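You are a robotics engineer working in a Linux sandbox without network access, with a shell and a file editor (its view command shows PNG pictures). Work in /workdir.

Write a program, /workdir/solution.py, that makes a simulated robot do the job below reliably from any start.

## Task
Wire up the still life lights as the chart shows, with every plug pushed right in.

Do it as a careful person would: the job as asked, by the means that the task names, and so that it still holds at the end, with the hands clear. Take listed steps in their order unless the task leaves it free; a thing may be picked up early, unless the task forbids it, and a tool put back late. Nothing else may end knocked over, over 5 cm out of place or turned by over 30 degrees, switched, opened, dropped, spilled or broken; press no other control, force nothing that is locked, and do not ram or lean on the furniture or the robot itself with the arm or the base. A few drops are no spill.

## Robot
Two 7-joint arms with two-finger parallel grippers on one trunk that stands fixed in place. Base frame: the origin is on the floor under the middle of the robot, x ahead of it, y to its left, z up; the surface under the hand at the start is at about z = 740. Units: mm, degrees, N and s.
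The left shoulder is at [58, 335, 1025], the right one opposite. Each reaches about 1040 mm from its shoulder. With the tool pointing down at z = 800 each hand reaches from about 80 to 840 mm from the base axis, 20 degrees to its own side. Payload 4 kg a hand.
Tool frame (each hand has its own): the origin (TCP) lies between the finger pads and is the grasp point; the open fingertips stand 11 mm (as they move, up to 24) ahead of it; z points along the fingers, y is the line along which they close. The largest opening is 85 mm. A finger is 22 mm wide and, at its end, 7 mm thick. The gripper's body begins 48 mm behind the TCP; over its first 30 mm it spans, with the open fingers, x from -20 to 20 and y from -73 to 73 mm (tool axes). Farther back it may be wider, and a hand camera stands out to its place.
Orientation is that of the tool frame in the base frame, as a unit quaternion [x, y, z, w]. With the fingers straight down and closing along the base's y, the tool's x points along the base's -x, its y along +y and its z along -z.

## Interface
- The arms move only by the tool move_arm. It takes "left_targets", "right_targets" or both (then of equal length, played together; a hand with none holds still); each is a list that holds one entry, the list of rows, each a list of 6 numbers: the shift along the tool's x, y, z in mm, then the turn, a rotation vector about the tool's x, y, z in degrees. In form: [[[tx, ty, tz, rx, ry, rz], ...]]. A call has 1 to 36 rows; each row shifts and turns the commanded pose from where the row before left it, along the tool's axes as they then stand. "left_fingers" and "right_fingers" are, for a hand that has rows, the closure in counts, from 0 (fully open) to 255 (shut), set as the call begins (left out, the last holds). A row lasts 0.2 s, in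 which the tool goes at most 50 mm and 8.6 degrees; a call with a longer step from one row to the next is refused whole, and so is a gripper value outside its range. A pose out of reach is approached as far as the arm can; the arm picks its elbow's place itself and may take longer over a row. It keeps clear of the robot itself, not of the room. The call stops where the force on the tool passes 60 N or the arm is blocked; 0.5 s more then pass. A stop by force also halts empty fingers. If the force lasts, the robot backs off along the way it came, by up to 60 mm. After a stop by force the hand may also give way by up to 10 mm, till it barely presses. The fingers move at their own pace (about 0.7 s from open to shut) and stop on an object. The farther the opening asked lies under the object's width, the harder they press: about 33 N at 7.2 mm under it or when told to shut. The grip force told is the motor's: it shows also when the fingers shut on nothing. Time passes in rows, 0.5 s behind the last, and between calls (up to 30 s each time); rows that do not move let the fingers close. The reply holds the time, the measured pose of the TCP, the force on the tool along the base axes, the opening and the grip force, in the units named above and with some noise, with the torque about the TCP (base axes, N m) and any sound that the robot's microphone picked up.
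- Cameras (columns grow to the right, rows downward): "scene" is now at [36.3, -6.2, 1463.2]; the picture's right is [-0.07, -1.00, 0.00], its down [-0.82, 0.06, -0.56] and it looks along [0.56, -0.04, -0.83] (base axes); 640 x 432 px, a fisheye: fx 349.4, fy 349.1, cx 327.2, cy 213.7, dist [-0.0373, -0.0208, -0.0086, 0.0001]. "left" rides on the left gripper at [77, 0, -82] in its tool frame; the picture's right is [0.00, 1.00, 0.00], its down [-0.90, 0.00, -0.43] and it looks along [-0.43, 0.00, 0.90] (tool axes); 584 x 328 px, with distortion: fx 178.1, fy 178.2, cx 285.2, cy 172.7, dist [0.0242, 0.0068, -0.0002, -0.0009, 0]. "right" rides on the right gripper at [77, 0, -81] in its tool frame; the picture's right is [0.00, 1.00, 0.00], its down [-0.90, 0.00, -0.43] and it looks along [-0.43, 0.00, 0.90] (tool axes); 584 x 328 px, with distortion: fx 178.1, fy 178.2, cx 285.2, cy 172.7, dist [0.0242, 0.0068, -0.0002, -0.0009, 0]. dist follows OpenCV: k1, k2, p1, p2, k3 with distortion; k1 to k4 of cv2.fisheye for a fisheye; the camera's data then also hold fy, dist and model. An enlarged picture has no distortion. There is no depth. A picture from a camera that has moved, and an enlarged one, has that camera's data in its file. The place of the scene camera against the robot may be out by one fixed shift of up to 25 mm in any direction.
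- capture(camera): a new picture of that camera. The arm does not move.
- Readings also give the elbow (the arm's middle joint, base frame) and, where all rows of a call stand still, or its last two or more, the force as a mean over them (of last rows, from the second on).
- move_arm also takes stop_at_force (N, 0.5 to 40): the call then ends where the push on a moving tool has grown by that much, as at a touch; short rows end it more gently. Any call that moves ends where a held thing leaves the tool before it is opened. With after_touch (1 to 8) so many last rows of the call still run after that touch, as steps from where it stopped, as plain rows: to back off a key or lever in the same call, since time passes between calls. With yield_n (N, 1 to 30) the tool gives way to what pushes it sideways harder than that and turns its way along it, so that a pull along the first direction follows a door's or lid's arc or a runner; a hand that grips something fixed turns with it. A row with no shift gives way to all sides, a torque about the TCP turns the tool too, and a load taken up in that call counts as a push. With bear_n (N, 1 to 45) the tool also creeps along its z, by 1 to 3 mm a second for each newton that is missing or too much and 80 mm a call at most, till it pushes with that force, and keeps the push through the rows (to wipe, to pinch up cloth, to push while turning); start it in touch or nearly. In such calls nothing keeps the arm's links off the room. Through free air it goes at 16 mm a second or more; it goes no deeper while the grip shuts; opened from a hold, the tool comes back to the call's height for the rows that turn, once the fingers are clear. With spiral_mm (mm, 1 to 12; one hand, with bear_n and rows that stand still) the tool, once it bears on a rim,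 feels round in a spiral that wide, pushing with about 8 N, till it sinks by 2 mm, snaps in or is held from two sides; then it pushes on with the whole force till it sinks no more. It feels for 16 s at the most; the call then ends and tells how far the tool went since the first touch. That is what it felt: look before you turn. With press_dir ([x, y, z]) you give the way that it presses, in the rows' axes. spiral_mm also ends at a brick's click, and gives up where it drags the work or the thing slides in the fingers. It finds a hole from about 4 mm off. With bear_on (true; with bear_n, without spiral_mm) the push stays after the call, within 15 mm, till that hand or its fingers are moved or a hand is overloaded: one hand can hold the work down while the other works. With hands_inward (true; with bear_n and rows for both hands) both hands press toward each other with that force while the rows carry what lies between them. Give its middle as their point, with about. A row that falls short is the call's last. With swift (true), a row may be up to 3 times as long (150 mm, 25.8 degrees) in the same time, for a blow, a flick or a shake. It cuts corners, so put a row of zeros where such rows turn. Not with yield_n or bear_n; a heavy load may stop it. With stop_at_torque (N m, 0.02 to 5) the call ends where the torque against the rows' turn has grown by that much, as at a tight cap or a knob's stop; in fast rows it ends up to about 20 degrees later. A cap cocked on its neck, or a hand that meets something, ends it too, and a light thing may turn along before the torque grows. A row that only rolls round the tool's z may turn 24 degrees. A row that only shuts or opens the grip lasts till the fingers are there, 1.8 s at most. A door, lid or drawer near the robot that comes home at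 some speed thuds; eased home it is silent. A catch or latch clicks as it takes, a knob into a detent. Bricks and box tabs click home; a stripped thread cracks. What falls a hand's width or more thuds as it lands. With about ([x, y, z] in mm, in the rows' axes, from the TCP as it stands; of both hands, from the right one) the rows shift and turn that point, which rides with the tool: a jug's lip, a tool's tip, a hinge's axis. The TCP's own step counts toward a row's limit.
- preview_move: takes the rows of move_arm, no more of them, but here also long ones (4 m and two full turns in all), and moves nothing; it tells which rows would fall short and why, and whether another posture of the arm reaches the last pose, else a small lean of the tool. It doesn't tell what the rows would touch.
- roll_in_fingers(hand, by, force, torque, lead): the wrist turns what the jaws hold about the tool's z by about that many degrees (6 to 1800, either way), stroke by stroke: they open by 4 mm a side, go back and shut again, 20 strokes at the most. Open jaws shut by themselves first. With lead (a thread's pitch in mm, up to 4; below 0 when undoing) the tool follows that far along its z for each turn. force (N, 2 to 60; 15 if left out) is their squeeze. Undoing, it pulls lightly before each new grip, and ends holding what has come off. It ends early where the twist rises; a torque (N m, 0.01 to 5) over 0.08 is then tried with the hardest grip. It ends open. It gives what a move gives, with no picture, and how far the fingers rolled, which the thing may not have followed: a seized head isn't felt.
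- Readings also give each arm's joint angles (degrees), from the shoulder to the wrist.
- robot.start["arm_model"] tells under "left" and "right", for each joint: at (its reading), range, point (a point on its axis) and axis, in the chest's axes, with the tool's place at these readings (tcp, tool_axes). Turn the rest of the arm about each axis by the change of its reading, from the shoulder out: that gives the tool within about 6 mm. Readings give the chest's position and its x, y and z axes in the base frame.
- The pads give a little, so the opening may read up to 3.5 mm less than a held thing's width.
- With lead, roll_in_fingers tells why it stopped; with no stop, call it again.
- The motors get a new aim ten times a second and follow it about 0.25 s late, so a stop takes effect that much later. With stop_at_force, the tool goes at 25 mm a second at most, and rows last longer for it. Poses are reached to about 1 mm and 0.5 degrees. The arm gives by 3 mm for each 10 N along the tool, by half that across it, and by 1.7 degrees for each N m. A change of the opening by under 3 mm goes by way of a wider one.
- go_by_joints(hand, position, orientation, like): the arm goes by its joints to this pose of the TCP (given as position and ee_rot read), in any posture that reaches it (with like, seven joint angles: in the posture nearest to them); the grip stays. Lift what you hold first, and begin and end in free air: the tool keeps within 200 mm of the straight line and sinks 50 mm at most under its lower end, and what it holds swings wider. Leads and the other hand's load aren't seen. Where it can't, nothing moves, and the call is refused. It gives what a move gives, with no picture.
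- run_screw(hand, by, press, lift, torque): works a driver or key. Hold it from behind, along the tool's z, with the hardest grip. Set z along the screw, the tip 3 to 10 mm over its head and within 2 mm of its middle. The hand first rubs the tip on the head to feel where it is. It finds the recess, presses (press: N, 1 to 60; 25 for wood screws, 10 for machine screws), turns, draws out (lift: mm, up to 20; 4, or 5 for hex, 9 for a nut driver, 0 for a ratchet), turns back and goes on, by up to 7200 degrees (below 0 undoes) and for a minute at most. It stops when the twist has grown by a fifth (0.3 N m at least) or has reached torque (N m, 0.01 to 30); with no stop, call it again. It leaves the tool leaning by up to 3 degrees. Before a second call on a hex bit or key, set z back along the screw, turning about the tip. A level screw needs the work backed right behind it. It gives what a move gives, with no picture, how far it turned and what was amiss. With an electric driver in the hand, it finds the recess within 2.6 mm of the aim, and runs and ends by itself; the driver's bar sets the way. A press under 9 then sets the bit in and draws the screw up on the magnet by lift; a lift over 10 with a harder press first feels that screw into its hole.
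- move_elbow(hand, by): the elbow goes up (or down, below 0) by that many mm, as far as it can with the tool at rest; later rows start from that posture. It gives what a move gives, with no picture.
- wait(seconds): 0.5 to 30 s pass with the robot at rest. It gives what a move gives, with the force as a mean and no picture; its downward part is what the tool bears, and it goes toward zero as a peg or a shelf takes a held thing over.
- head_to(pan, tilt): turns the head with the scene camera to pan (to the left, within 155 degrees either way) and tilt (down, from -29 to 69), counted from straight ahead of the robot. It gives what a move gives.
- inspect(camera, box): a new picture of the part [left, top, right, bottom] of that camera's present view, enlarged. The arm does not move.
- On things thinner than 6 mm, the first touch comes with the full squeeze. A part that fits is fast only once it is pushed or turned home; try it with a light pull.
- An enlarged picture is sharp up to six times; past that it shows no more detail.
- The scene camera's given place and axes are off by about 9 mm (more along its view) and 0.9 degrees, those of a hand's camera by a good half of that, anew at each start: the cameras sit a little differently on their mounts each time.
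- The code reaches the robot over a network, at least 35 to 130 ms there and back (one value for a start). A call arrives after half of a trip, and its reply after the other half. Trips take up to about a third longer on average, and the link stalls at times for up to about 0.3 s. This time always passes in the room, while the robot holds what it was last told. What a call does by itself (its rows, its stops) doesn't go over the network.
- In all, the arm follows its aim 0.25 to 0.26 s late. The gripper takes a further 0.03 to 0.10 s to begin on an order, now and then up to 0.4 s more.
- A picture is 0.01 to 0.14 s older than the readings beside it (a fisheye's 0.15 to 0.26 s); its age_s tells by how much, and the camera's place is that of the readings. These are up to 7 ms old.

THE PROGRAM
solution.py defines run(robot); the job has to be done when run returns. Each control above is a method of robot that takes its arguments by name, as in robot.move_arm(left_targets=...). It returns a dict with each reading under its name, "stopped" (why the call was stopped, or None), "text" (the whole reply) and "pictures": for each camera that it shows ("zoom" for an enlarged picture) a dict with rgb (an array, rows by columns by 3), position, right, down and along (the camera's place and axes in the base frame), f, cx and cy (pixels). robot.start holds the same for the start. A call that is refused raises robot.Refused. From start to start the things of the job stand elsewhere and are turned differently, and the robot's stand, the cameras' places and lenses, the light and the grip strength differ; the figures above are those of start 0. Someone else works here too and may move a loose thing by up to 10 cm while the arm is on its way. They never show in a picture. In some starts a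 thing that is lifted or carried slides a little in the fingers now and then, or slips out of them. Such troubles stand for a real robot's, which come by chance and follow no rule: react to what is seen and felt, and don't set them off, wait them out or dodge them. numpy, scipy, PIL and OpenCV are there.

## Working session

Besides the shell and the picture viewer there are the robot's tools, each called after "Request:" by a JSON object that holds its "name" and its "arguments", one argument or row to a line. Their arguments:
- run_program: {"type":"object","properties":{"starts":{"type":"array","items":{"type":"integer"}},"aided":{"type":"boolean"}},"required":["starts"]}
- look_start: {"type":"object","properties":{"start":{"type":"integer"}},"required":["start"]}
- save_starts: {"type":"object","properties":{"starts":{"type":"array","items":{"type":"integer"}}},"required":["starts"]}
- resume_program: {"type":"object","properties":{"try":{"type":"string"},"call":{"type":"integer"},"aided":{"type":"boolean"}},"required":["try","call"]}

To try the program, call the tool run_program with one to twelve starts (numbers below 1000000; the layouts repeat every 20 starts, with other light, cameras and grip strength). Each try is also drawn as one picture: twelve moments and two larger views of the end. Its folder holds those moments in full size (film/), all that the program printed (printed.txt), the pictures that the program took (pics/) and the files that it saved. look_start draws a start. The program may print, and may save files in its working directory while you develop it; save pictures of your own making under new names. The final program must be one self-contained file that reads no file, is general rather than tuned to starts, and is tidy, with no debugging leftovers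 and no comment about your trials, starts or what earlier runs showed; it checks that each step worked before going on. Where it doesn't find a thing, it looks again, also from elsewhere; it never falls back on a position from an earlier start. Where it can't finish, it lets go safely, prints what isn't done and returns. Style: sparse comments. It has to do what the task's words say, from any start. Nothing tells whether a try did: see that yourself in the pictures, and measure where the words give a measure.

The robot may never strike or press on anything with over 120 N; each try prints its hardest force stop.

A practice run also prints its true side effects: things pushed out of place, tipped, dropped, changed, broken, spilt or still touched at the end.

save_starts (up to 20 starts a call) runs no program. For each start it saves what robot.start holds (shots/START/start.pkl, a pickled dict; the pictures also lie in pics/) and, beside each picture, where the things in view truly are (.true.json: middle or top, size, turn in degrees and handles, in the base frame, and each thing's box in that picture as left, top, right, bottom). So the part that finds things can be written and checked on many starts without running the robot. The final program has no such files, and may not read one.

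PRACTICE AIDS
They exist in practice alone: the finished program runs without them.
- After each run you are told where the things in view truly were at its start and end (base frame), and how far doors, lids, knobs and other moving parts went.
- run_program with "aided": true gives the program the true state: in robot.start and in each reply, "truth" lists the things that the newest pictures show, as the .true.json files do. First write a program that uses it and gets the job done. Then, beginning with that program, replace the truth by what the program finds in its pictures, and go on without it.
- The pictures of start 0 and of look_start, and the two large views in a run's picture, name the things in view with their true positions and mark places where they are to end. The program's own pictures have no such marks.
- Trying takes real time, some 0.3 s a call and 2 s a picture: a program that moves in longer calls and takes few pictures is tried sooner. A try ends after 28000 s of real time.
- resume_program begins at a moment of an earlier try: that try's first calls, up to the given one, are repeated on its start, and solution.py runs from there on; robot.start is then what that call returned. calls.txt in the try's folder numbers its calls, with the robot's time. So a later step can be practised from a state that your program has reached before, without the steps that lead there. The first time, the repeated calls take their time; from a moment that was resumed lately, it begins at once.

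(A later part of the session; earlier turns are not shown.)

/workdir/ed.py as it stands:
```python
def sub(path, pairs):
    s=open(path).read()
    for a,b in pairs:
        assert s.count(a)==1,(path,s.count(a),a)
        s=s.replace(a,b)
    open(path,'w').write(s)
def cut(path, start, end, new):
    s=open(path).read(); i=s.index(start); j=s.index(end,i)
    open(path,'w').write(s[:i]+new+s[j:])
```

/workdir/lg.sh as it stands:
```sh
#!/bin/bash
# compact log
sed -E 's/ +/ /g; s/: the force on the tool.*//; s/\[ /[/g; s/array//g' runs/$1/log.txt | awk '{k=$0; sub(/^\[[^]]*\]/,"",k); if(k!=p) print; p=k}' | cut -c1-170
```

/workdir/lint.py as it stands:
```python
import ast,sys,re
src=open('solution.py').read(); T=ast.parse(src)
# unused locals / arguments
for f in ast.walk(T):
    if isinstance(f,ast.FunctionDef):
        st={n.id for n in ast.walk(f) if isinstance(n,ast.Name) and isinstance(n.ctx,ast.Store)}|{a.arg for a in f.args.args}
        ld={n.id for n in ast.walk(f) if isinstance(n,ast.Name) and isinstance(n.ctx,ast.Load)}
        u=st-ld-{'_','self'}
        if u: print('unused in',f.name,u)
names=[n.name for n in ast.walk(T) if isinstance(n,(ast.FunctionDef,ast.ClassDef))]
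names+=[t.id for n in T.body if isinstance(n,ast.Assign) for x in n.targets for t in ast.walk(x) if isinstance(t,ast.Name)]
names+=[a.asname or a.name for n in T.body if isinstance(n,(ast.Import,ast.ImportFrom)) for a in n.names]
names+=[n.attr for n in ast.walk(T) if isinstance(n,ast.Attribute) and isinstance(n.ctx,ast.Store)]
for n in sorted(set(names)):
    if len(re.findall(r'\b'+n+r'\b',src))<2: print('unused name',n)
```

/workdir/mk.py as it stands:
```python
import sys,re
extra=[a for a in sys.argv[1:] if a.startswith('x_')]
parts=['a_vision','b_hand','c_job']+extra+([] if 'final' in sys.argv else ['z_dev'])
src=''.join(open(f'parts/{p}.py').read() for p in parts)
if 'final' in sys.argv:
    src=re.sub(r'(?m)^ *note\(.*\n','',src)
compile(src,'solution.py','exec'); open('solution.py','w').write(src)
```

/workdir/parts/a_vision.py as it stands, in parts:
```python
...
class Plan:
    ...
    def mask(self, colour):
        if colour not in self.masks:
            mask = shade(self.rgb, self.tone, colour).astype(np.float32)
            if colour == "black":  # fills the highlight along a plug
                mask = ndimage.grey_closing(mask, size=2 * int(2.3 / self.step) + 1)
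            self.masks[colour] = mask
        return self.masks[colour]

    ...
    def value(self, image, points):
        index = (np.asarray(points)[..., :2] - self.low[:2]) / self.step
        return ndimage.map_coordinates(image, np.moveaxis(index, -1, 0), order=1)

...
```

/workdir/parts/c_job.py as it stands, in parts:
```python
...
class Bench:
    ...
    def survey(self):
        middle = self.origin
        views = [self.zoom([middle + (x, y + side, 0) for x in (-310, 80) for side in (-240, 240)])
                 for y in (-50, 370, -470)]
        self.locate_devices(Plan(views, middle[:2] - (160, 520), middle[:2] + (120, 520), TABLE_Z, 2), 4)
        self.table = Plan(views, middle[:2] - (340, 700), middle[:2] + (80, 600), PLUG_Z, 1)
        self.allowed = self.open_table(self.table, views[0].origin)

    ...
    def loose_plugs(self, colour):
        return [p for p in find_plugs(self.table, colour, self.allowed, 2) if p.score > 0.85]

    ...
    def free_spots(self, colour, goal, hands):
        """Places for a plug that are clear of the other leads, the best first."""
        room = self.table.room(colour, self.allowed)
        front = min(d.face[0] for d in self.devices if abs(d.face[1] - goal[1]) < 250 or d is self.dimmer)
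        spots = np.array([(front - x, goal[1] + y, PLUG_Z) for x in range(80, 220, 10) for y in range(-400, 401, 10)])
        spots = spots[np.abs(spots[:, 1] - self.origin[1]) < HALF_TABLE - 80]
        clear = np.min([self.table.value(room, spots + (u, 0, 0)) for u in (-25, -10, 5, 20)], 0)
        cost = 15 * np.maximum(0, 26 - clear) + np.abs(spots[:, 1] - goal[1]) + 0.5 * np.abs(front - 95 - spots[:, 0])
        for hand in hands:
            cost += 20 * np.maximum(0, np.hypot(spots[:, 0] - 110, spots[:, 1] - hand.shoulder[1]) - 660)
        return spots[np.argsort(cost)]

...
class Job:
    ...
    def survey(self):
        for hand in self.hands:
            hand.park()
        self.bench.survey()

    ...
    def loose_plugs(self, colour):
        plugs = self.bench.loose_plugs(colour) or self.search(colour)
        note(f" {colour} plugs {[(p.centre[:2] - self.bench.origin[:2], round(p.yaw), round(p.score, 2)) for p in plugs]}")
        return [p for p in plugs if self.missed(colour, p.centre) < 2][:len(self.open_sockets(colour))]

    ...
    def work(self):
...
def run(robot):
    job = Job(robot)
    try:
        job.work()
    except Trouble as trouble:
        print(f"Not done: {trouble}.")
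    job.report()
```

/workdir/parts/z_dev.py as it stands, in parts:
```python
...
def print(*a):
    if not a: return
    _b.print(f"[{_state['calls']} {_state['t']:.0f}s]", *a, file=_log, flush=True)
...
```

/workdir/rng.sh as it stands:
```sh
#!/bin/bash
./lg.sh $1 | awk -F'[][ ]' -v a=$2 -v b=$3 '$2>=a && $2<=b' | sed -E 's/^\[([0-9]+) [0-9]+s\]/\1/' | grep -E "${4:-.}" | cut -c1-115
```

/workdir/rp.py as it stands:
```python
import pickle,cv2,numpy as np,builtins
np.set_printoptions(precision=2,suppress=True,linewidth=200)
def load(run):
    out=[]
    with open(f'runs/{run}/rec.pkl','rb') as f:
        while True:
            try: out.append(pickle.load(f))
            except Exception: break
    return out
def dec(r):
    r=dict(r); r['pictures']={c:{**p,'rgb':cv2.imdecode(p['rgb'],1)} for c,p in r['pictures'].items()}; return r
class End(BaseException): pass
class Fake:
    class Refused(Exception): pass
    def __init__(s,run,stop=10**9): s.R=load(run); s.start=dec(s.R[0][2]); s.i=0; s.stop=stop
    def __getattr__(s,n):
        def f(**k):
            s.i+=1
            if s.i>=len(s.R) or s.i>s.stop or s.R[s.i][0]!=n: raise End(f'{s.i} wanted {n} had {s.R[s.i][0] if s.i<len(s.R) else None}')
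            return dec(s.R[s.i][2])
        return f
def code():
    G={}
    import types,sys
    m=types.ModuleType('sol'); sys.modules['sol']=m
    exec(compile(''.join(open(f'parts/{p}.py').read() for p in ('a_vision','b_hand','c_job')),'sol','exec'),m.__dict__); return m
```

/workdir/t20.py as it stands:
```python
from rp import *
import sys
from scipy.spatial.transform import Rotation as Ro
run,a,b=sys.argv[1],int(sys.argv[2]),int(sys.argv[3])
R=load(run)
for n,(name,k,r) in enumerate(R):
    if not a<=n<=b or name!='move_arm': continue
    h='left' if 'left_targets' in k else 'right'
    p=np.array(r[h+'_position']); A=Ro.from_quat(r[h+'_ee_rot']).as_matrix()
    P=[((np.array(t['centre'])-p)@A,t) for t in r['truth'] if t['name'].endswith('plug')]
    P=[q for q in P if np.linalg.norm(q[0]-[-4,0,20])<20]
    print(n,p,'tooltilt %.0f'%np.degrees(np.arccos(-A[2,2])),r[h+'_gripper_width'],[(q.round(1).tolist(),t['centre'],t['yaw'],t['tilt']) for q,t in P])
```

```bash
cd /workdir && cat > t32.py <<'EOF'
from rp import *
import sys,re
def ahead(y): return np.array([np.cos(np.radians(y)),np.sin(np.radians(y)),0])
def show(run,a,b,colour='black',side=75):
    R=load(run)
    for n,(name,k,r) in enumerate(R):
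        if not a<=n<=b or name!='move_arm' or 'truth' not in r: continue
        h='left' if 'left_targets' in k else 'right'
        d=[t for t in r['truth'] if 'dimmer' in t['name']]
        P=[t for t in r['truth'] if t['name']==colour+' plug' and t['centre'][2]>770]
        if not d or not P: continue
        d=d[0]; y=d['yaw']+90
        s=np.array(d['centre'])-50*ahead(y)+side*ahead(y+90)
        p=min(P,key=lambda t:np.linalg.norm(np.array(t['centre'])-s))
        o=np.array(p['centre'])-s
        print(n,h,'gap %.1f lat %.1f z %d'%(-o@ahead(y)-13,o@ahead(y+90),p['centre'][2]),'plugyaw',(p['yaw']+90+90)%180-90,'tilt',p['tilt'],'dim',d['centre'][:2],y,'F',r[h+'_ft_force'],'T',r[h+'_wrist_torque'],'SNAP' if 'snap' in r['text'] else '', r['stopped'] or '')
if __name__=='__main__':
    show(sys.argv[1],int(sys.argv[2]),int(sys.argv[3]),*(sys.argv[4:5]),*(map(float,sys.argv[5:6])))
EOF
python t32.py 039_start205 269 276; python t32.py 039_start205 310 322;echo; python t32.py 039_start244 265 272; python t32.py 039_start244 305 318; echo; python t32.py 038_start244 262 275
```

```text
270 right gap 12.3 lat 0.7 z 782 plugyaw 6.0 tilt 97 dim [574.0, 51.0] 7.0 F [1.0, 0.3, 0.2] T [0.0, 0.0, -0.02]  
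271 right gap 8.8 lat -0.5 z 782 plugyaw 6.0 tilt 96 dim [577.0, 52.0] 5.0 F [-8.1, -0.1, 0.4] T [-0.03, 0.1, -0.03]  
272 right gap 10.0 lat -0.7 z 782 plugyaw 6.0 tilt 96 dim [579.0, 52.0] 4.0 F [-7.2, 0.2, 0.2] T [0.02, 0.08, -0.01]  
273 right gap 10.3 lat -2.1 z 782 plugyaw 6.0 tilt 96 dim [580.0, 52.0] 3.0 F [-7.2, 0.1, -0.1] T [0.01, 0.12, 0.02]  
274 right gap 8.3 lat -2.2 z 782 plugyaw 6.0 tilt 96 dim [581.0, 53.0] 3.0 F [-8.4, 0.5, 1.3] T [0.01, 0.09, 0.04]  
275 right gap 6.5 lat -2.5 z 778 plugyaw 7.0 tilt 96 dim [582.0, 53.0] 2.0 F [-4.0, 0.6, -2.2] T [0.02, 0.15, 0.05]  
276 right gap 34.7 lat -7.5 z 781 plugyaw 6.0 tilt 96 dim [582.0, 52.0] 2.0 F [-1.0, 0.1, 0.0] T [-0.01, 0.0, -0.02]  
310 left gap 14.4 lat 0.7 z 781 plugyaw 2.0 tilt 91 dim [582.0, 52.0] 2.0 F [-0.5, 0.8, -0.2] T [0.01, 0.05, 0.01]  
311 left gap 14.4 lat -0.3 z 781 plugyaw 2.0 tilt 90 dim [582.0, 52.0] 2.0 F [0.4, 0.8, -0.3] T [-0.01, 0.0, 0.01]  
312 left gap 4.4 lat -0.6 z 780 plugyaw 2.0 tilt 90 dim [583.0, 53.0] 2.0 F [-7.1, 0.5, 1.2] T [-0.03, 0.09, -0.02]  
313 left gap 1.4 lat 0.3 z 780 plugyaw 2.0 tilt 90 dim [583.0, 53.0] 2.0 F [-7.1, -0.3, 0.4] T [-0.02, 0.11, -0.05] SNAP 
314 left gap 0.7 lat -0.9 z 780 plugyaw 2.0 tilt 90 dim [583.0, 53.0] 1.0 F [-6.4, 0.0, 0.3] T [0.0, 0.07, -0.02]  
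315 left gap 0.0 lat -1.0 z 780 plugyaw 2.0 tilt 90 dim [585.0, 53.0] 0.0 F [-6.6, 1.4, 0.5] T [0.02, 0.13, -0.04]  
316 left gap 0.0 lat -1.0 z 780 plugyaw 2.0 tilt 90 dim [586.0, 53.0] 0.0 F [-11.2, 2.7, 2.2] T [0.05, 0.12, -0.01]  
317 left gap 0.0 lat -1.0 z 780 plugyaw 2.0 tilt 90 dim [586.0, 53.0] 0.0 F [-15.5, 2.7, 3.8] T [0.05, 0.18, 0.0]  
318 left gap 0.0 lat -0.0 z 780 plugyaw 2.0 tilt 90 dim [586.0, 53.0] 0.0 F [0.2, 0.4, 0.4] T [-0.03, 0.0, 0.02]  
319 left gap 0.0 lat -0.0 z 780 plugyaw 2.0 tilt 90 dim [586.0, 53.0] 0.0 F [-0.4, -1.0, -0.3] T [0.0, -0.01, 0.0]  

265 right gap 14.2 lat 0.1 z 782 plugyaw 3.0 tilt 95 dim [680.0, 2.0] 3.0 F [0.2, 0.5, -0.1] T [-0.01, 0.0, -0.03]  
266 right gap 14.2 lat 0.1 z 781 plugyaw 3.0 tilt 95 dim [680.0, 2.0] 3.0 F [-0.1, 0.7, 0.9] T [-0.02, -0.02, 0.01]  
267 right gap 5.4 lat -0.6 z 779 plugyaw 3.0 tilt 93 dim [682.0, 2.0] 2.0 F [-5.0, 0.4, -2.2] T [0.01, 0.16, 0.02]  
268 right gap 5.7 lat -1.8 z 779 plugyaw 3.0 tilt 93 dim [683.0, 3.0] 1.0 F [-5.9, 0.3, -1.0] T [0.04, 0.12, 0.03]  
269 right gap 4.7 lat -0.8 z 779 plugyaw 3.0 tilt 93 dim [685.0, 3.0] 1.0 F [-7.1, 0.3, 0.1] T [-0.01, 0.16, 0.01]  
270 right gap 4.0 lat -1.0 z 779 plugyaw 3.0 tilt 93 dim [685.0, 3.0] 0.0 F [-7.0, 0.9, 0.4] T [0.05, 0.12, 0.02]  
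271 right gap 3.0 lat -1.0 z 779 plugyaw 3.0 tilt 93 dim [686.0, 3.0] 0.0 F [-10.3, -0.9, 4.5] T [-0.02, 0.06, 0.0]  
272 right gap 13.5 lat 3.0 z 776 plugyaw 3.0 tilt 94 dim [677.0, 3.0] 5.0 F [-0.5, 0.6, 0.7] T [-0.01, 0.0, -0.01]  
305 left gap 26.8 lat 0.1 z 779 plugyaw 4.0 tilt 90 dim [677.0, 3.0] 5.0 F [0.6, 0.3, -0.4] T [0.0, 0.0, 0.02]  
306 left gap 24.7 lat 0.9 z 780 plugyaw 5.0 tilt 90 dim [677.0, 3.0] 5.0 F [-0.3, 0.5, 0.5] T [0.0, -0.01, 0.01]  
308 left gap 13.7 lat 1.0 z 780 plugyaw 5.0 tilt 90 dim [677.0, 3.0] 5.0 F [0.1, -0.2, 0.2] T [0.0, 0.0, 0.0]  
309 left gap 1.7 lat -0.1 z 780 plugyaw 5.0 tilt 90 dim [677.0, 3.0] 5.0 F [-6.8, -0.1, 0.4] T [0.0, 0.09, 0.05]  
310 left gap -0.4 lat 0.7 z 780 plugyaw 5.0 tilt 90 dim [677.0, 3.0] 5.0 F [-9.1, 0.7, 2.5] T [0.0, 0.11, 0.05] SNAP 
311 left gap 0.9 lat 0.6 z 780 plugyaw 4.0 tilt 90 dim [679.0, 3.0] 4.0 F [-9.0, 0.2, 2.9] T [0.03, 0.11, 0.0]  
312 left gap 0.2 lat -0.6 z 780 plugyaw 4.0 tilt 91 dim [680.0, 3.0] 3.0 F [-9.4, 0.6, 2.3] T [-0.01, 0.15, -0.03]  
313 left gap 0.4 lat 0.3 z 780 plugyaw 4.0 tilt 91 dim [682.0, 3.0] 2.0 F [-7.9, 0.5, 1.5] T [0.03, 0.17, -0.03]  
314 left gap 0.7 lat -0.9 z 780 plugyaw 4.0 tilt 91 dim [684.0, 3.0] 1.0 F [-8.0, 1.8, 1.6] T [0.02, 0.18, 0.03]  
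315 left gap 0.7 lat -0.9 z 780 plugyaw 4.0 tilt 91 dim [684.0, 3.0] 1.0 F [-0.1, 0.1, 1.5] T [-0.03, -0.01, -0.01]  
316 left gap 0.7 lat -0.9 z 780 plugyaw 4.0 tilt 91 dim [684.0, 3.0] 1.0 F [-0.2, 0.8, 0.5] T [-0.04, -0.01, 0.01]  

262 right gap 171.7 lat 52.5 z 905 plugyaw 41.0 tilt 95 dim [680.0, 2.0] 3.0 F [0.4, -0.8, -0.4] T [0.01, 0.02, -0.01]  
263 right gap 29.0 lat 22.9 z 867 plugyaw 4.0 tilt 90 dim [680.0, 2.0] 3.0 F [0.0, -0.3, -0.2] T [-0.01, 0.05, 0.0]  
265 right gap 30.2 lat -0.0 z 836 plugyaw 4.0 tilt 90 dim [680.0, 2.0] 3.0 F [-0.5, -0.3, -0.2] T [0.0, 0.01, 0.0]  
266 right gap 26.3 lat -1.2 z 778 plugyaw 4.0 tilt 90 dim [680.0, 2.0] 3.0 F [0.5, -0.4, -0.7] T [0.01, 0.0, -0.02]  
267 right gap 26.2 lat -0.2 z 781 plugyaw 3.0 tilt 90 dim [680.0, 2.0] 3.0 F [0.9, -0.5, -0.4] T [-0.01, 0.05, 0.02]  
269 right gap 12.2 lat -1.0 z 781 plugyaw 4.0 tilt 90 dim [680.0, 2.0] 3.0 F [0.4, 0.0, 0.5] T [-0.03, -0.04, 0.0]  
270 right gap 13.2 lat -0.9 z 781 plugyaw 4.0 tilt 90 dim [680.0, 2.0] 3.0 F [-0.1, 0.2, 0.2] T [-0.02, -0.04, 0.02]  
271 right gap 14.2 lat -0.9 z 780 plugyaw 4.0 tilt 90 dim [680.0, 2.0] 3.0 F [-0.9, 1.0, -0.1] T [-0.01, 0.02, -0.01]  
272 right gap 4.2 lat -0.4 z 780 plugyaw 4.0 tilt 89 dim [681.0, 2.0] 3.0 F [-7.2, -2.8, 2.4] T [-0.05, 0.07, -0.1]  
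273 right gap 1.1 lat 0.5 z 780 plugyaw 4.0 tilt 90 dim [681.0, 2.0] 3.0 F [-7.2, -3.0, 4.1] T [-0.03, 0.02, -0.03]  
274 right gap 0.1 lat 0.4 z 780 plugyaw 3.0 tilt 89 dim [681.0, 2.0] 3.0 F [-9.5, -3.6, 5.1] T [-0.07, 0.06, -0.1] SNAP 
275 right gap -0.6 lat 0.2 z 780 plugyaw 3.0 tilt 91 dim [682.0, 2.0] 2.0 F [-9.7, -2.7, 4.7] T [-0.01, 0.1, -0.11]  
```

```bash
cd /workdir && cat > t33.py <<'EOF'
from rp import *
import sys
from scipy.spatial.transform import Rotation as Ro
def hist(run,a,b):
    R=load(run)
    for n,(name,k,r) in enumerate(R):
        if not a<=n<=b or name!='move_arm' or 'truth' not in r: continue
        h='left' if 'left_targets' in k else 'right'
        p=np.array(r[h+'_position']); A=Ro.from_quat(r[h+'_ee_rot']).as_matrix()
        P=[((np.array(t['centre'])-p)@A,t) for t in r['truth'] if t['name'].endswith('plug')]
        P=[q for q in P if np.linalg.norm(q[0]-[-4,0,20])<20]
        tt=np.degrees(np.arctan2(-A[2,0],-A[2,2]))
        for q,t in P[:1]:
            print(n,h[0],'z %.0f'%p[2],'tool %.1f'%tt,'w',r[h+'_gripper_width'],'f',r[h+'_finger_force'],q.round(1),'tilt',t['tilt'],'rel %.1f'%(t['tilt']-90-tt+10),r[h+'_ft_force'])
hist(sys.argv[1],int(sys.argv[2]),int(sys.argv[3]))
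EOF
./rng.sh 039_start205 244 262 ; python t33.py 039_start205 250 270; echo; python t33.py 039_start244 247 266; echo; python t33.py 035_start244 247 266
```

```text
245 black plugs [(([30., -400.]), 20, 1.28), (([-80., -470.]), 4, 1.25)]
246 right takes [-80. -470.] skew 0 crowd 0.0
250 plug [-80.1 -469.2 7.3] yaw 3.0 pitch -3.0 misfit 0.07
255 grasp off [-0.7 1. 0. ] force [-0.9 0.1 -0.1] width 12.9
257 landing [401.5 262.5 740. ] True
252 r z 782 tool 10.0 w 24.9 f 0.1 [-3.1  1.4 35.9] tilt 88 rel -2.0 [0.2, -0.1, -0.1]
253 r z 781 tool 10.0 w 24.9 f 0.0 [-1.1 -0.3 34.5] tilt 88 rel -2.0 [0.3, -0.5, 0.3]
254 r z 767 tool 10.0 w 24.9 f 0.0 [-5.1 -1.3 20.8] tilt 88 rel -2.0 [0.6, 0.3, -0.2]
255 r z 767 tool 10.0 w 12.9 f 28.8 [-4.2 -0.3 20.7] tilt 88 rel -2.0 [-0.9, 0.1, -0.1]
256 r z 779 tool 10.0 w 12.9 f 28.9 [-4.2  0.6 21. ] tilt 89 rel -1.0 [-0.6, 0.2, -0.6]
257 r z 876 tool 10.1 w 12.9 f 29.0 [-4.7  0.2 21.1] tilt 89 rel -1.1 [1.8, 0.4, -0.2]
258 r z 1208 tool 55.0 w 12.9 f 29.0 [-4.8 -0.3 20.1] tilt 137 rel 2.0 [-0.3, 0.0, -0.5]
260 r z 1428 tool 55.2 w 12.9 f 28.9 [-4.6  0.1 20.6] tilt 137 rel 1.8 [0.7, -0.3, -0.4]
261 r z 1298 tool 54.8 w 12.9 f 28.7 [-4.5  0.1 20.5] tilt 137 rel 2.2 [0.4, -0.4, -0.2]
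262 r z 924 tool 16.2 w 12.9 f 28.8 [-4.8  0.1 19.6] tilt 103 rel 6.8 [-0.2, 1.0, -0.5]
263 r z 886 tool 10.0 w 12.9 f 28.3 [-4.9  0.1 19.8] tilt 97 rel 7.0 [0.0, 0.8, 0.0]
265 r z 856 tool 9.7 w 12.9 f 28.6 [-5.1 -0.5 19.8] tilt 96 rel 6.3 [0.5, -0.5, 0.6]
266 r z 798 tool 10.1 w 12.9 f 28.6 [-4.3  0.2 19.4] tilt 97 rel 6.9 [0.0, 0.0, 0.2]
267 r z 800 tool 10.1 w 12.9 f 28.9 [-4.8 -0.1 20.1] tilt 97 rel 6.9 [0.0, 0.2, -0.3]
268 r z 800 tool 9.6 w 12.9 f 28.9 [-5.3  0.2 19.3] tilt 96 rel 6.4 [-0.3, -0.4, 0.2]
270 r z 800 tool 10.0 w 12.9 f 29.1 [-4.9  0.1 19.7] tilt 97 rel 7.0 [1.0, 0.3, 0.2]

249 r z 781 tool 9.8 w 24.8 f 0.2 [ 1.1 -1.4 34.5] tilt 90 rel 0.2 [0.7, -0.1, 0.2]
250 r z 780 tool 9.9 w 24.8 f 0.0 [ 0.1 -0.1 33.9] tilt 90 rel 0.1 [0.6, -0.9, -0.3]
251 r z 767 tool 9.8 w 24.8 f 0.1 [-3.6  1.1 20.5] tilt 90 rel 0.2 [-1.0, -0.4, -0.2]
252 r z 767 tool 10.2 w 12.8 f 21.1 [-3.2  0.3 20.9] tilt 90 rel -0.2 [0.1, 0.5, -0.7]
253 r z 779 tool 10.2 w 12.8 f 21.1 [-3.7  0.2 21.4] tilt 90 rel -0.2 [0.6, 0.1, 0.0]
254 r z 875 tool 10.2 w 12.8 f 21.2 [-4.1 -0.4 21.9] tilt 90 rel -0.2 [-0.9, 0.5, -0.5]
255 r z 1209 tool 54.6 w 12.8 f 21.0 [-4.1 -0.1 20.7] tilt 137 rel 2.4 [0.1, -0.4, -0.5]
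257 r z 1427 tool 55.2 w 12.8 f 20.7 [-3.2 -0.4 21.1] tilt 140 rel 4.8 [-0.1, -0.7, -1.0]
258 r z 1297 tool 55.1 w 12.8 f 21.2 [-3.4 -0.1 20.4] tilt 140 rel 4.9 [-0.3, 0.6, 0.6]
259 r z 925 tool 15.9 w 12.8 f 20.7 [-3.6  0.4 20.8] tilt 101 rel 5.1 [0.3, 0.0, -0.4]
260 r z 885 tool 10.3 w 12.8 f 20.5 [-3.2  0.2 20.7] tilt 95 rel 4.7 [0.5, -0.3, 0.1]
262 r z 854 tool 10.3 w 12.8 f 20.9 [-4.1 -0.6 20.5] tilt 95 rel 4.7 [0.8, 0.1, -0.6]
263 r z 800 tool 10.3 w 12.8 f 21.0 [-3.9 -0.1 20.2] tilt 95 rel 4.7 [0.0, 1.0, -0.1]
265 r z 802 tool 10.1 w 12.8 f 21.3 [-3.8  0.2 20.6] tilt 95 rel 4.9 [0.2, 0.5, -0.1]
266 r z 800 tool 10.0 w 12.8 f 20.9 [-3.6  0.4 20.4] tilt 95 rel 5.0 [-0.1, 0.7, 0.9]

249 r z 781 tool 10.1 w 25.0 f 0.1 [ 0.4 -0.6 34.5] tilt 90 rel -0.1 [0.4, 0.2, -1.0]
250 r z 766 tool 9.9 w 25.0 f 0.1 [-2.3  2.  19.7] tilt 90 rel 0.1 [0.6, -0.9, -0.7]
251 r z 766 tool 9.9 w 13.2 f 21.0 [-2.4 -0.  19.8] tilt 90 rel 0.1 [0.6, 0.1, 0.3]
252 r z 778 tool 9.8 w 13.2 f 20.6 [-2.2 -0.1 20.6] tilt 90 rel 0.2 [-0.1, 0.4, -1.2]
253 r z 877 tool 9.9 w 12.7 f 20.7 [-1.8 -0.1 19.6] tilt 90 rel 0.1 [0.5, -0.6, -0.4]
254 r z 1206 tool 55.1 w 12.7 f 20.4 [-1.6 -0.4 20.3] tilt 135 rel -0.1 [0.4, -0.4, 0.0]
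256 r z 1430 tool 55.1 w 12.7 f 21.1 [-2.2 -0.  19.7] tilt 135 rel -0.1 [0.3, -0.6, -0.2]
257 r z 1302 tool 55.6 w 12.7 f 21.2 [-2.   0.3 19.7] tilt 137 rel 1.4 [0.8, 0.2, -0.9]
258 r z 924 tool 15.8 w 12.7 f 20.6 [-2.1  0.7 19.9] tilt 100 rel 4.2 [-0.2, 0.6, -0.4]
259 r z 885 tool 10.0 w 12.7 f 20.5 [-2.1  0.3 20.5] tilt 94 rel 4.0 [0.8, -0.2, -0.1]
261 r z 856 tool 9.6 w 12.7 f 20.6 [-2.1 -0.1 20.3] tilt 93 rel 3.4 [-0.1, -0.6, 0.6]
262 r z 797 tool 9.9 w 12.7 f 20.4 [-2.2  0.3 19.9] tilt 94 rel 4.1 [0.3, 0.2, 0.4]
263 r z 800 tool 9.9 w 12.7 f 20.4 [-2.2 -0.3 20.7] tilt 94 rel 4.1 [-1.1, 0.7, 0.1]
265 r z 800 tool 9.8 w 12.7 f 20.5 [-1.4 -0.  20.5] tilt 93 rel 3.2 [0.1, 0.3, -0.3]
266 r z 800 tool 9.8 w 12.7 f 21.2 [-2.3 -0.1 20.6] tilt 93 rel 3.2 [0.4, 0.1, -0.5]
```

```bash
cd /workdir && ./rng.sh 039_start258 322 425; python t20.py 039_start258 334 346; python - <<'EOF'
from rp import *
R=load('039_start258')
for n in (353,356,360,361,362,363,379,380,381,400,401,402):
    name,k,r=R[n]
    if 'truth' in r: print(n,name,r.get('right_position'),r.get('right_gripper_width'),r.get('right_ft_force'),[(t['centre'],t['yaw'],t['tilt']) for t in r['truth'] if t['name']=='yellow plug'])
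EOF
ls runs/039_start258/pics | grep png | awk -F_ '$1>=350 && $1<=405' | tr '\n' ' '
```

```text
326 BRING yellow
328 yellow plugs [(([-19., -527.]), 10, 1.09), (([-92., -562.]), -30, 0.98)]
329 right takes [-19. -527.] skew -15 crowd 0.0
333 plug [-15.4 -526.6 6. ] yaw 10.9 pitch -1.5 misfit 0.05
339 grasp off [-0.4 0.1 1.3] force [-0.4 -0.7 0.1] width 12.9
341 NOTE shallow
342 aside at [-87.8 -525.6 6.5]
344 > stopped in row 9 (right hand)
351 BRING yellow
353 yellow plugs [(([-90., -537.]), -10, 0.97), (([-92., -516.]), 22, 0.89)]
354 right takes [-92. -516.] skew 210 crowd 99.0
358 plug [-90.2 -516.4 7. ] yaw 19.1 pitch -9.7 misfit 0.14
361 > stopped in row 6 (right hand)
363 grasp off [4. 0.6 9.3] force [-0.2 0.8 8. ] width 0.1
363 Looking again: the yellow plug is not squarely in the fingers.
370 BRING yellow
372 yellow plugs [(([-88., -545.]), -12, 1.06), (([-92., -520.]), 28, 0.89)]
373 right takes [-92. -520.] skew -30 crowd 123.0
377 plug [-89.8 -520.3 7.6] yaw 24.7 pitch -7.6 misfit 0.07
380 > stopped in row 5 (right hand)
381 > stopped in row 4 (right hand)
382 grasp off [0.7 0.4 8.4] force [-0.1 -0.5 3.4] width 0.0
382 Looking again: the yellow plug is not squarely in the fingers.
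389 BRING yellow
391 yellow plugs [(([-87., -541.]), -12, 1.02), (([-88., -517.]), 20, 0.9)]
392 right takes [-87. -541.] skew 165 crowd 118.0
397 plug [-86.7 -538.3 6.2] yaw -9.8 pitch 2.5 misfit 0.05
401 > stopped in row 5 (right hand)
403 grasp off [2.2 1.9 10.6] force [0.4 -0.5 4.3] width 0.2
403 Looking again: the yellow plug is not squarely in the fingers.
410 BRING yellow
412 yellow plugs [(([-87., -537.]), -8, 1.1), (([-89., -510.]), 30, 0.91)]
412 TUG yellow near [-92. -516. 6.5]
418 > stopped in row 6 (right hand)
419 grasp off [0.6 -0.4 -0.1] force [0.9 0.1 0.2] width 3.4
334 [ 608.3 -628.6  813. ] tooltilt 10 35.8 []
335 [ 609.8 -627.1  778.9] tooltilt 10 35.8 [([-1.7, -1.5, 32.7], [617.0, -629.0, 747.0], -79.0, 90)]
336 [ 609.9 -628.1  781.1] tooltilt 10 35.8 [([-1.2, -0.4, 34.8], [617.0, -629.0, 747.0], -79.0, 90)]
337 [ 609.4 -628.7  769. ] tooltilt 10 35.8 [([-3.7, 0.2, 23.0], [617.0, -629.0, 747.0], -79.0, 90)]
338 [ 608.6 -627.6  767.7] tooltilt 10 35.8 [([-4.6, -0.9, 21.9], [617.0, -629.0, 747.0], -79.0, 90)]
339 [ 608.7 -627.8  768. ] tooltilt 10 12.9 [([-5.2, 0.3, 23.3], [618.0, -628.0, 746.0], -93.0, 90)]
340 [ 608.7 -626.9  778.5] tooltilt 10 12.9 [([-5.2, 0.4, 22.8], [618.0, -627.0, 757.0], -93.0, 90)]
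341 [ 609.1 -627.5  878.3] tooltilt 10 12.9 [([-4.9, -0.0, 22.6], [618.0, -628.0, 857.0], -93.0, 90)]
343 [ 536.8 -626.5  809.5] tooltilt 11 12.9 [([-5.1, -0.4, 22.8], [546.0, -627.0, 788.0], -90.0, 90)]
344 [ 535.7 -629.5  780.3] tooltilt 11 12.9 [([-2.9, -5.5, 35.4], [545.0, -635.0, 746.0], -98.0, 90), ([-5.2, 0.5, 22.6], [545.0, -629.0, 759.0], -90.0, 90)]
345 [ 534.7 -629.5  780.2] tooltilt 11 25.6 [([-2.1, -7.4, 34.2], [543.0, -637.0, 747.0], -98.0, 90), ([-2.2, 11.6, 33.1], [543.0, -618.0, 748.0], -70.0, 85)]
346 [ 534.2 -629.4  877.2] tooltilt 10 25.6 []
353 preview_move None None None [([543.0, -637.0, 747.0], -98.0, 90), ([543.0, -618.0, 748.0], -70.0, 85)]
356 inspect None None None [([543.0, -637.0, 747.0], -98.0, 90), ([543.0, -618.0, 748.0], -70.0, 85)]
360 move_arm [548.6, -610.9, 781.0] 34.9 [-0.5, -0.4, 0.1] [([543.0, -637.0, 747.0], -98.0, 90), ([543.0, -618.0, 748.0], -70.0, 85)]
361 move_arm [550.7, -609.1, 770.9] 34.9 [-0.4, -0.4, 0.8] [([543.0, -637.0, 746.0], -98.0, 90), ([543.0, -618.0, 748.0], -70.0, 85)]
362 move_arm [550.6, -610.1, 770.8] 34.9 [0.1, 1.5, 0.0] [([544.0, -637.0, 746.0], -99.0, 90), ([543.0, -618.0, 748.0], -70.0, 85)]
363 move_arm [552.9, -609.8, 776.5] 0.1 [-0.2, 0.8, 8.0] [([545.0, -645.0, 747.0], -101.0, 91), ([541.0, -620.0, 747.0], -61.0, 86)]
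379 move_arm [538.0, -621.0, 782.0] 35.0 [1.2, 0.2, 0.2] [([545.0, -645.0, 747.0], -101.0, 90), ([543.0, -623.0, 748.0], -65.0, 85)]
380 move_arm [538.8, -622.1, 776.0] 35.0 [0.3, -0.6, 0.1] [([545.0, -645.0, 746.0], -101.0, 90), ([543.0, -623.0, 748.0], -65.0, 85)]
381 move_arm [537.7, -621.8, 775.8] 35.0 [-0.9, 0.2, 1.0] [([545.0, -645.0, 747.0], -101.0, 91), ([543.0, -623.0, 747.0], -66.0, 86)]
400 move_arm [553.0, -643.1, 781.1] 34.6 [0.0, -0.3, -0.8] [([546.0, -640.0, 747.0], -100.0, 90), ([546.0, -620.0, 748.0], -71.0, 85)]
401 move_arm [553.7, -642.5, 774.6] 34.6 [-0.5, 0.7, 0.4] [([546.0, -640.0, 747.0], -100.0, 90), ([546.0, -620.0, 747.0], -71.0, 85)]
402 move_arm [553.8, -642.4, 774.8] 34.6 [0.6, -0.9, 1.1] [([546.0, -640.0, 747.0], -100.0, 90), ([546.0, -620.0, 747.0], -71.0, 86)]
353_zoom.png 365_zoom.png 366_zoom.png 367_zoom.png 373_zoom.png 375_zoom.png 392_zoom.png 393_zoom.png 394_zoom.png 399_zoom.png 401_zoom.png 
```

```bash
cd /workdir && python - <<'EOF'
from ed import sub
sub('parts/c_job.py',[('''        """Places for a plug that are clear of the other leads, the best first."""''','''        """Places for a plug that are clear of its twin and of the other leads, the best first."""'''),
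('''        for hand in hands:
            cost += 20 * np.maximum(0, np.hypot(spots[:, 0] - 110''','''        for plug in self.loose_plugs(colour):
            cost += 15 * np.maximum(0, 50 - np.linalg.norm(spots - plug.centre, axis=1))
        for hand in hands:
            cost += 20 * np.maximum(0, np.hypot(spots[:, 0] - 110''')])
EOF
python mk.py && python lint.py; cat rp.py
```

```text
unused name __getattr__
import pickle,cv2,numpy as np,builtins
np.set_printoptions(precision=2,suppress=True,linewidth=200)
def load(run):
    out=[]
    with open(f'runs/{run}/rec.pkl','rb') as f:
        while True:
            try: out.append(pickle.load(f))
            except Exception: break
    return out
def dec(r):
    r=dict(r); r['pictures']={c:{**p,'rgb':cv2.imdecode(p['rgb'],1)} for c,p in r['pictures'].items()}; return r
class End(BaseException): pass
class Fake:
    class Refused(Exception): pass
    def __init__(s,run,stop=10**9): s.R=load(run); s.start=dec(s.R[0][2]); s.i=0; s.stop=stop
    def __getattr__(s,n):
        def f(**k):
            s.i+=1
            if s.i>=len(s.R) or s.i>s.stop or s.R[s.i][0]!=n: raise End(f'{s.i} wanted {n} had {s.R[s.i][0] if s.i<len(s.R) else None}')
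            return dec(s.R[s.i][2])
        return f
def code():
    G={}
    import types,sys
    m=types.ModuleType('sol'); sys.modules['sol']=m
    exec(compile(''.join(open(f'parts/{p}.py').read() for p in ('a_vision','b_hand','c_job')),'sol','exec'),m.__dict__); return m
```

```bash
cd /workdir && cat > t34.py <<'EOF'
from rp import *
import sys
m=code()
f=Fake(sys.argv[1],int(sys.argv[2]))
def note(*a):
    if a and f.i>=int(sys.argv[2])-20: print(f.i,*a)
m.note=note
try: m.run(f)
except End as e: print('end',e)
EOF
timeout 550 python t34.py 039_start258 343
```

```text
end 129 wanted inspect had move_arm
```

```bash
cd /workdir && cat > t34.py <<'EOF'
from rp import *
import sys
m=code(); m.note=lambda *a:None
f=Fake('039_start258',100)
job=m.Job(f)
try: job.work()
except End as e: print('end',e)
print([(n,f.R[n][0]) for n in range(320,330)])
f.stop=10**9; f.i=[n for n in range(320,330) if f.R[n][0]=='inspect'][0]-1
job.bench.survey()
o=job.bench.origin
print([p.centre-o for p in job.bench.loose_plugs('yellow')])
print(job.bench.free_spots('yellow',np.array([609,-627.5,878]),[job.hands[1]])[::8][:6]-o)
EOF
timeout 550 python t34.py
```

```text
end 101 wanted inspect had inspect
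[(320, 'move_arm'), (321, 'move_arm'), (322, 'move_arm'), (323, 'go_by_joints'), (324, 'inspect'), (325, 'inspect'), (326, 'inspect'), (327, 'preview_move'), (328, 'preview_move'), (329, 'preview_move')]
[array([  -9. , -528. ,    6.5]), array([ -82. , -563. ,    6.5])]
[[-120.   -527.26    6.5 ]
 [-130.   -517.26    6.5 ]
 [-160.   -527.26    6.5 ]
 [-130.   -547.26    6.5 ]
 [-120.   -497.26    6.5 ]
 [ -80.   -487.26    6.5 ]]
```

```bash
cd /workdir && python - <<'EOF'
from ed import sub
sub('parts/c_job.py',[('''        """Places for a plug that are clear of its twin and of the other leads, the best first."""
        room = self.table.room(colour, self.allowed)
''','''        """Places for a plug that are clear of the other leads and, less so, of its own; the best first."""
        own = ndimage.distance_transform_edt((self.table.mask(colour) < 0.6) | ~self.allowed) * self.table.step
'''),
('''        clear = np.min([self.table.value(room, spots + (u, 0, 0)) for u in (-25, -10, 5, 20)], 0)
        cost = 15 * np.maximum(0, 26 - clear) + np.abs(spots[:, 1] - goal[1]) + 0.5 * np.abs(front - 95 - spots[:, 0])
        for plug in self.loose_plugs(colour):
            cost += 15 * np.maximum(0, 50 - np.linalg.norm(spots - plug.centre, axis=1))
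''','''        cost = np.abs(spots[:, 1] - goal[1]) + 0.5 * np.abs(front - 95 - spots[:, 0])
        for room, weight in ((self.table.room(colour, self.allowed), 15), (own, 4)):
            clear = np.min([self.table.value(room, spots + (u, 0, 0)) for u in (-25, -10, 5, 20)], 0)
            cost += weight * np.maximum(0, 26 - clear)
''')])
EOF
python mk.py && python lint.py; timeout 550 python t34.py; cat >> t34.py <<'EOF'
import cv2
img=job.bench.table.rgb.astype(np.uint8)[:,:400][::-1,::-1,::-1].copy()
img=cv2.resize(img,None,fx=2,fy=2)
for s in job.bench.free_spots('yellow',np.array([609,-627.5,878]),[job.hands[1]])[::8][:3]:
    i,j=(s-job.bench.table.low)[:2]
    cv2.circle(img,(int(2*(399-j)),int(img.shape[0]-2*i)),8,(0,0,255),2)
cv2.imwrite('tmp/a.png',img)
EOF
timeout 550 python t34.py >/dev/null
```

```text
unused name __getattr__
end 101 wanted inspect had inspect
[(320, 'move_arm'), (321, 'move_arm'), (322, 'move_arm'), (323, 'go_by_joints'), (324, 'inspect'), (325, 'inspect'), (326, 'inspect'), (327, 'preview_move'), (328, 'preview_move'), (329, 'preview_move')]
[array([  -9. , -528. ,    6.5]), array([ -82. , -563. ,    6.5])]
[[ -90.   -507.26    6.5 ]
 [ -90.   -477.26    6.5 ]
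 [ -90.   -467.26    6.5 ]
 [ -80.   -457.26    6.5 ]
 [-110.   -487.26    6.5 ]
 [ -80.   -437.26    6.5 ]]
```

View /workdir/tmp/a.png

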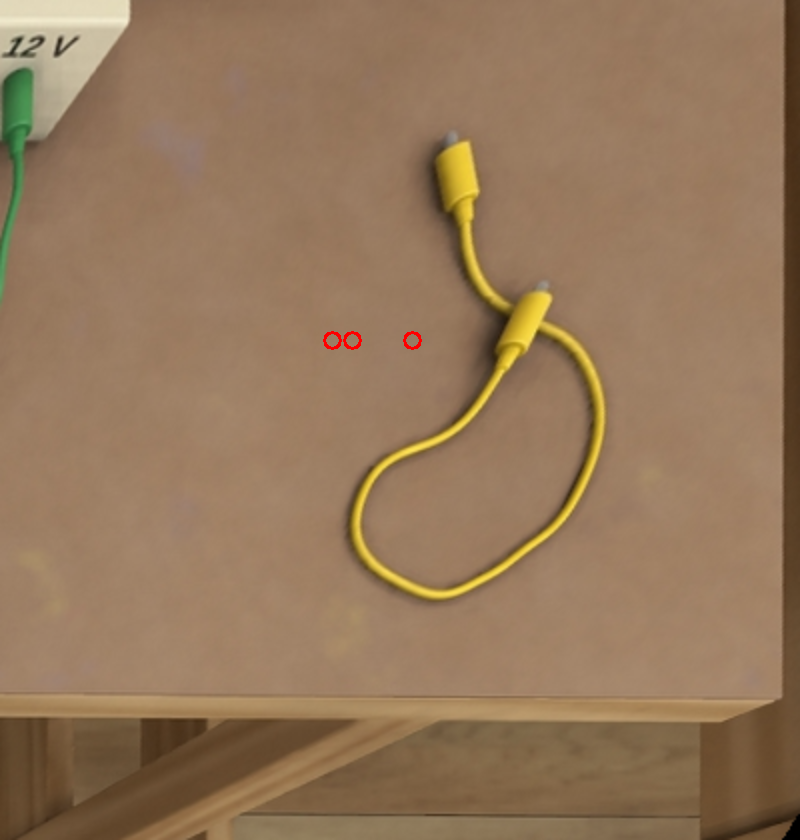

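```bash
cd /workdir && python mk.py final && python lint.py; awk 'length>120' solution.py | wc -l; grep -n "note(\|truth\|open(" solution.py; wc -l solution.py; cp solution.py final_040.py; mkdir -p old/parts_040 && cp parts/[abcz]_*.py old/parts_040/; diff final_033.py final_040.py
```

```text
0
1407 solution.py
501,503c501,503
<         self.lens = link.picture(name)
<         view = View(self.lens)
<         self.mount = self.axes.T @ (view.origin - self.point), self.axes.T @ view.axes
---
>         picture = link.picture(name)
>         self.lens = {**picture, "position": (picture["position"] - self.point) @ self.axes,  # in the tool frame
>                      **{axis: np.array(picture[axis]) @ self.axes for axis in ("right", "down", "along")}}
641,645c641,644
<         shift, turn = self.mount
<         v = (point - self.point - self.axes @ shift) @ self.axes @ turn
<         size = np.array(self.lens["rgb"].shape[1::-1])
<         half = size / 2 * np.clip(span * self.lens["f"] / v[2] / size[0], 1 / 6, 1)
<         middle = np.clip([self.lens["cx"], self.lens["cy"]] + self.lens["f"] * v[:2] / v[2], half, size - half)
---
>         lens, local = View(self.lens, self.fix), (point - self.point) @ self.axes
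>         size = np.array(lens.rgb.shape[1::-1])
>         half = size / 2 * np.clip(span * lens.px_per_mm(local) / size[0], 1 / 6, 1)
>         middle = np.clip(lens.pixel(local), half, size - half)
854,855c853,854
<         """Places for a plug that are clear of the other leads, the best first."""
<         room = self.table.room(colour, self.allowed)
---
>         """Places for a plug that are clear of the other leads and, less so, of its own; the best first."""
>         own = ndimage.distance_transform_edt((self.table.mask(colour) < 0.6) | ~self.allowed) * self.table.step
859,860c858,861
<         clear = np.min([self.table.value(room, spots + (u, 0, 0)) for u in (-25, -10, 5, 20)], 0)
<         cost = 15 * np.maximum(0, 26 - clear) + np.abs(spots[:, 1] - goal[1]) + 0.5 * np.abs(front - 95 - spots[:, 0])
---
>         cost = np.abs(spots[:, 1] - goal[1]) + 0.5 * np.abs(front - 95 - spots[:, 0])
>         for room, weight in ((self.table.room(colour, self.allowed), 15), (own, 4)):
>             clear = np.min([self.table.value(room, spots + (u, 0, 0)) for u in (-25, -10, 5, 20)], 0)
>             cost += weight * np.maximum(0, 26 - clear)
1102c1103
<             view = hand.look(hand.pose.place(hold.centre) + 12 * ahead(device.yaw), 100)
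---
>             view = hand.look(device.socket(socket), 100)
1123a1125
>         """Pushes till the plug snaps in; where the device gives way, also a little downward, to keep it in place."""
1126,1127c1128,1131
<         for stroke in (PIN + 5.5, 2.5, 2.5, 2.5):
<             reply = hand.send(hand.rows([hand.pose.shifted(stroke * inward)], 2) + [STILL], stop_at_force=15)
---
>         for stroke in (PIN + 5.5, 2.5, 2.5, 2.5, 2.5):
>             dip = 1.5 if (hand.point - flush.point) @ inward > 0 and hand.read("ft_force")[2] < 4 else 0
>             goal = hand.pose.shifted(stroke * inward - dip * UP)
>             reply = hand.send(hand.rows([goal], 2) + [STILL], stop_at_force=15)
```

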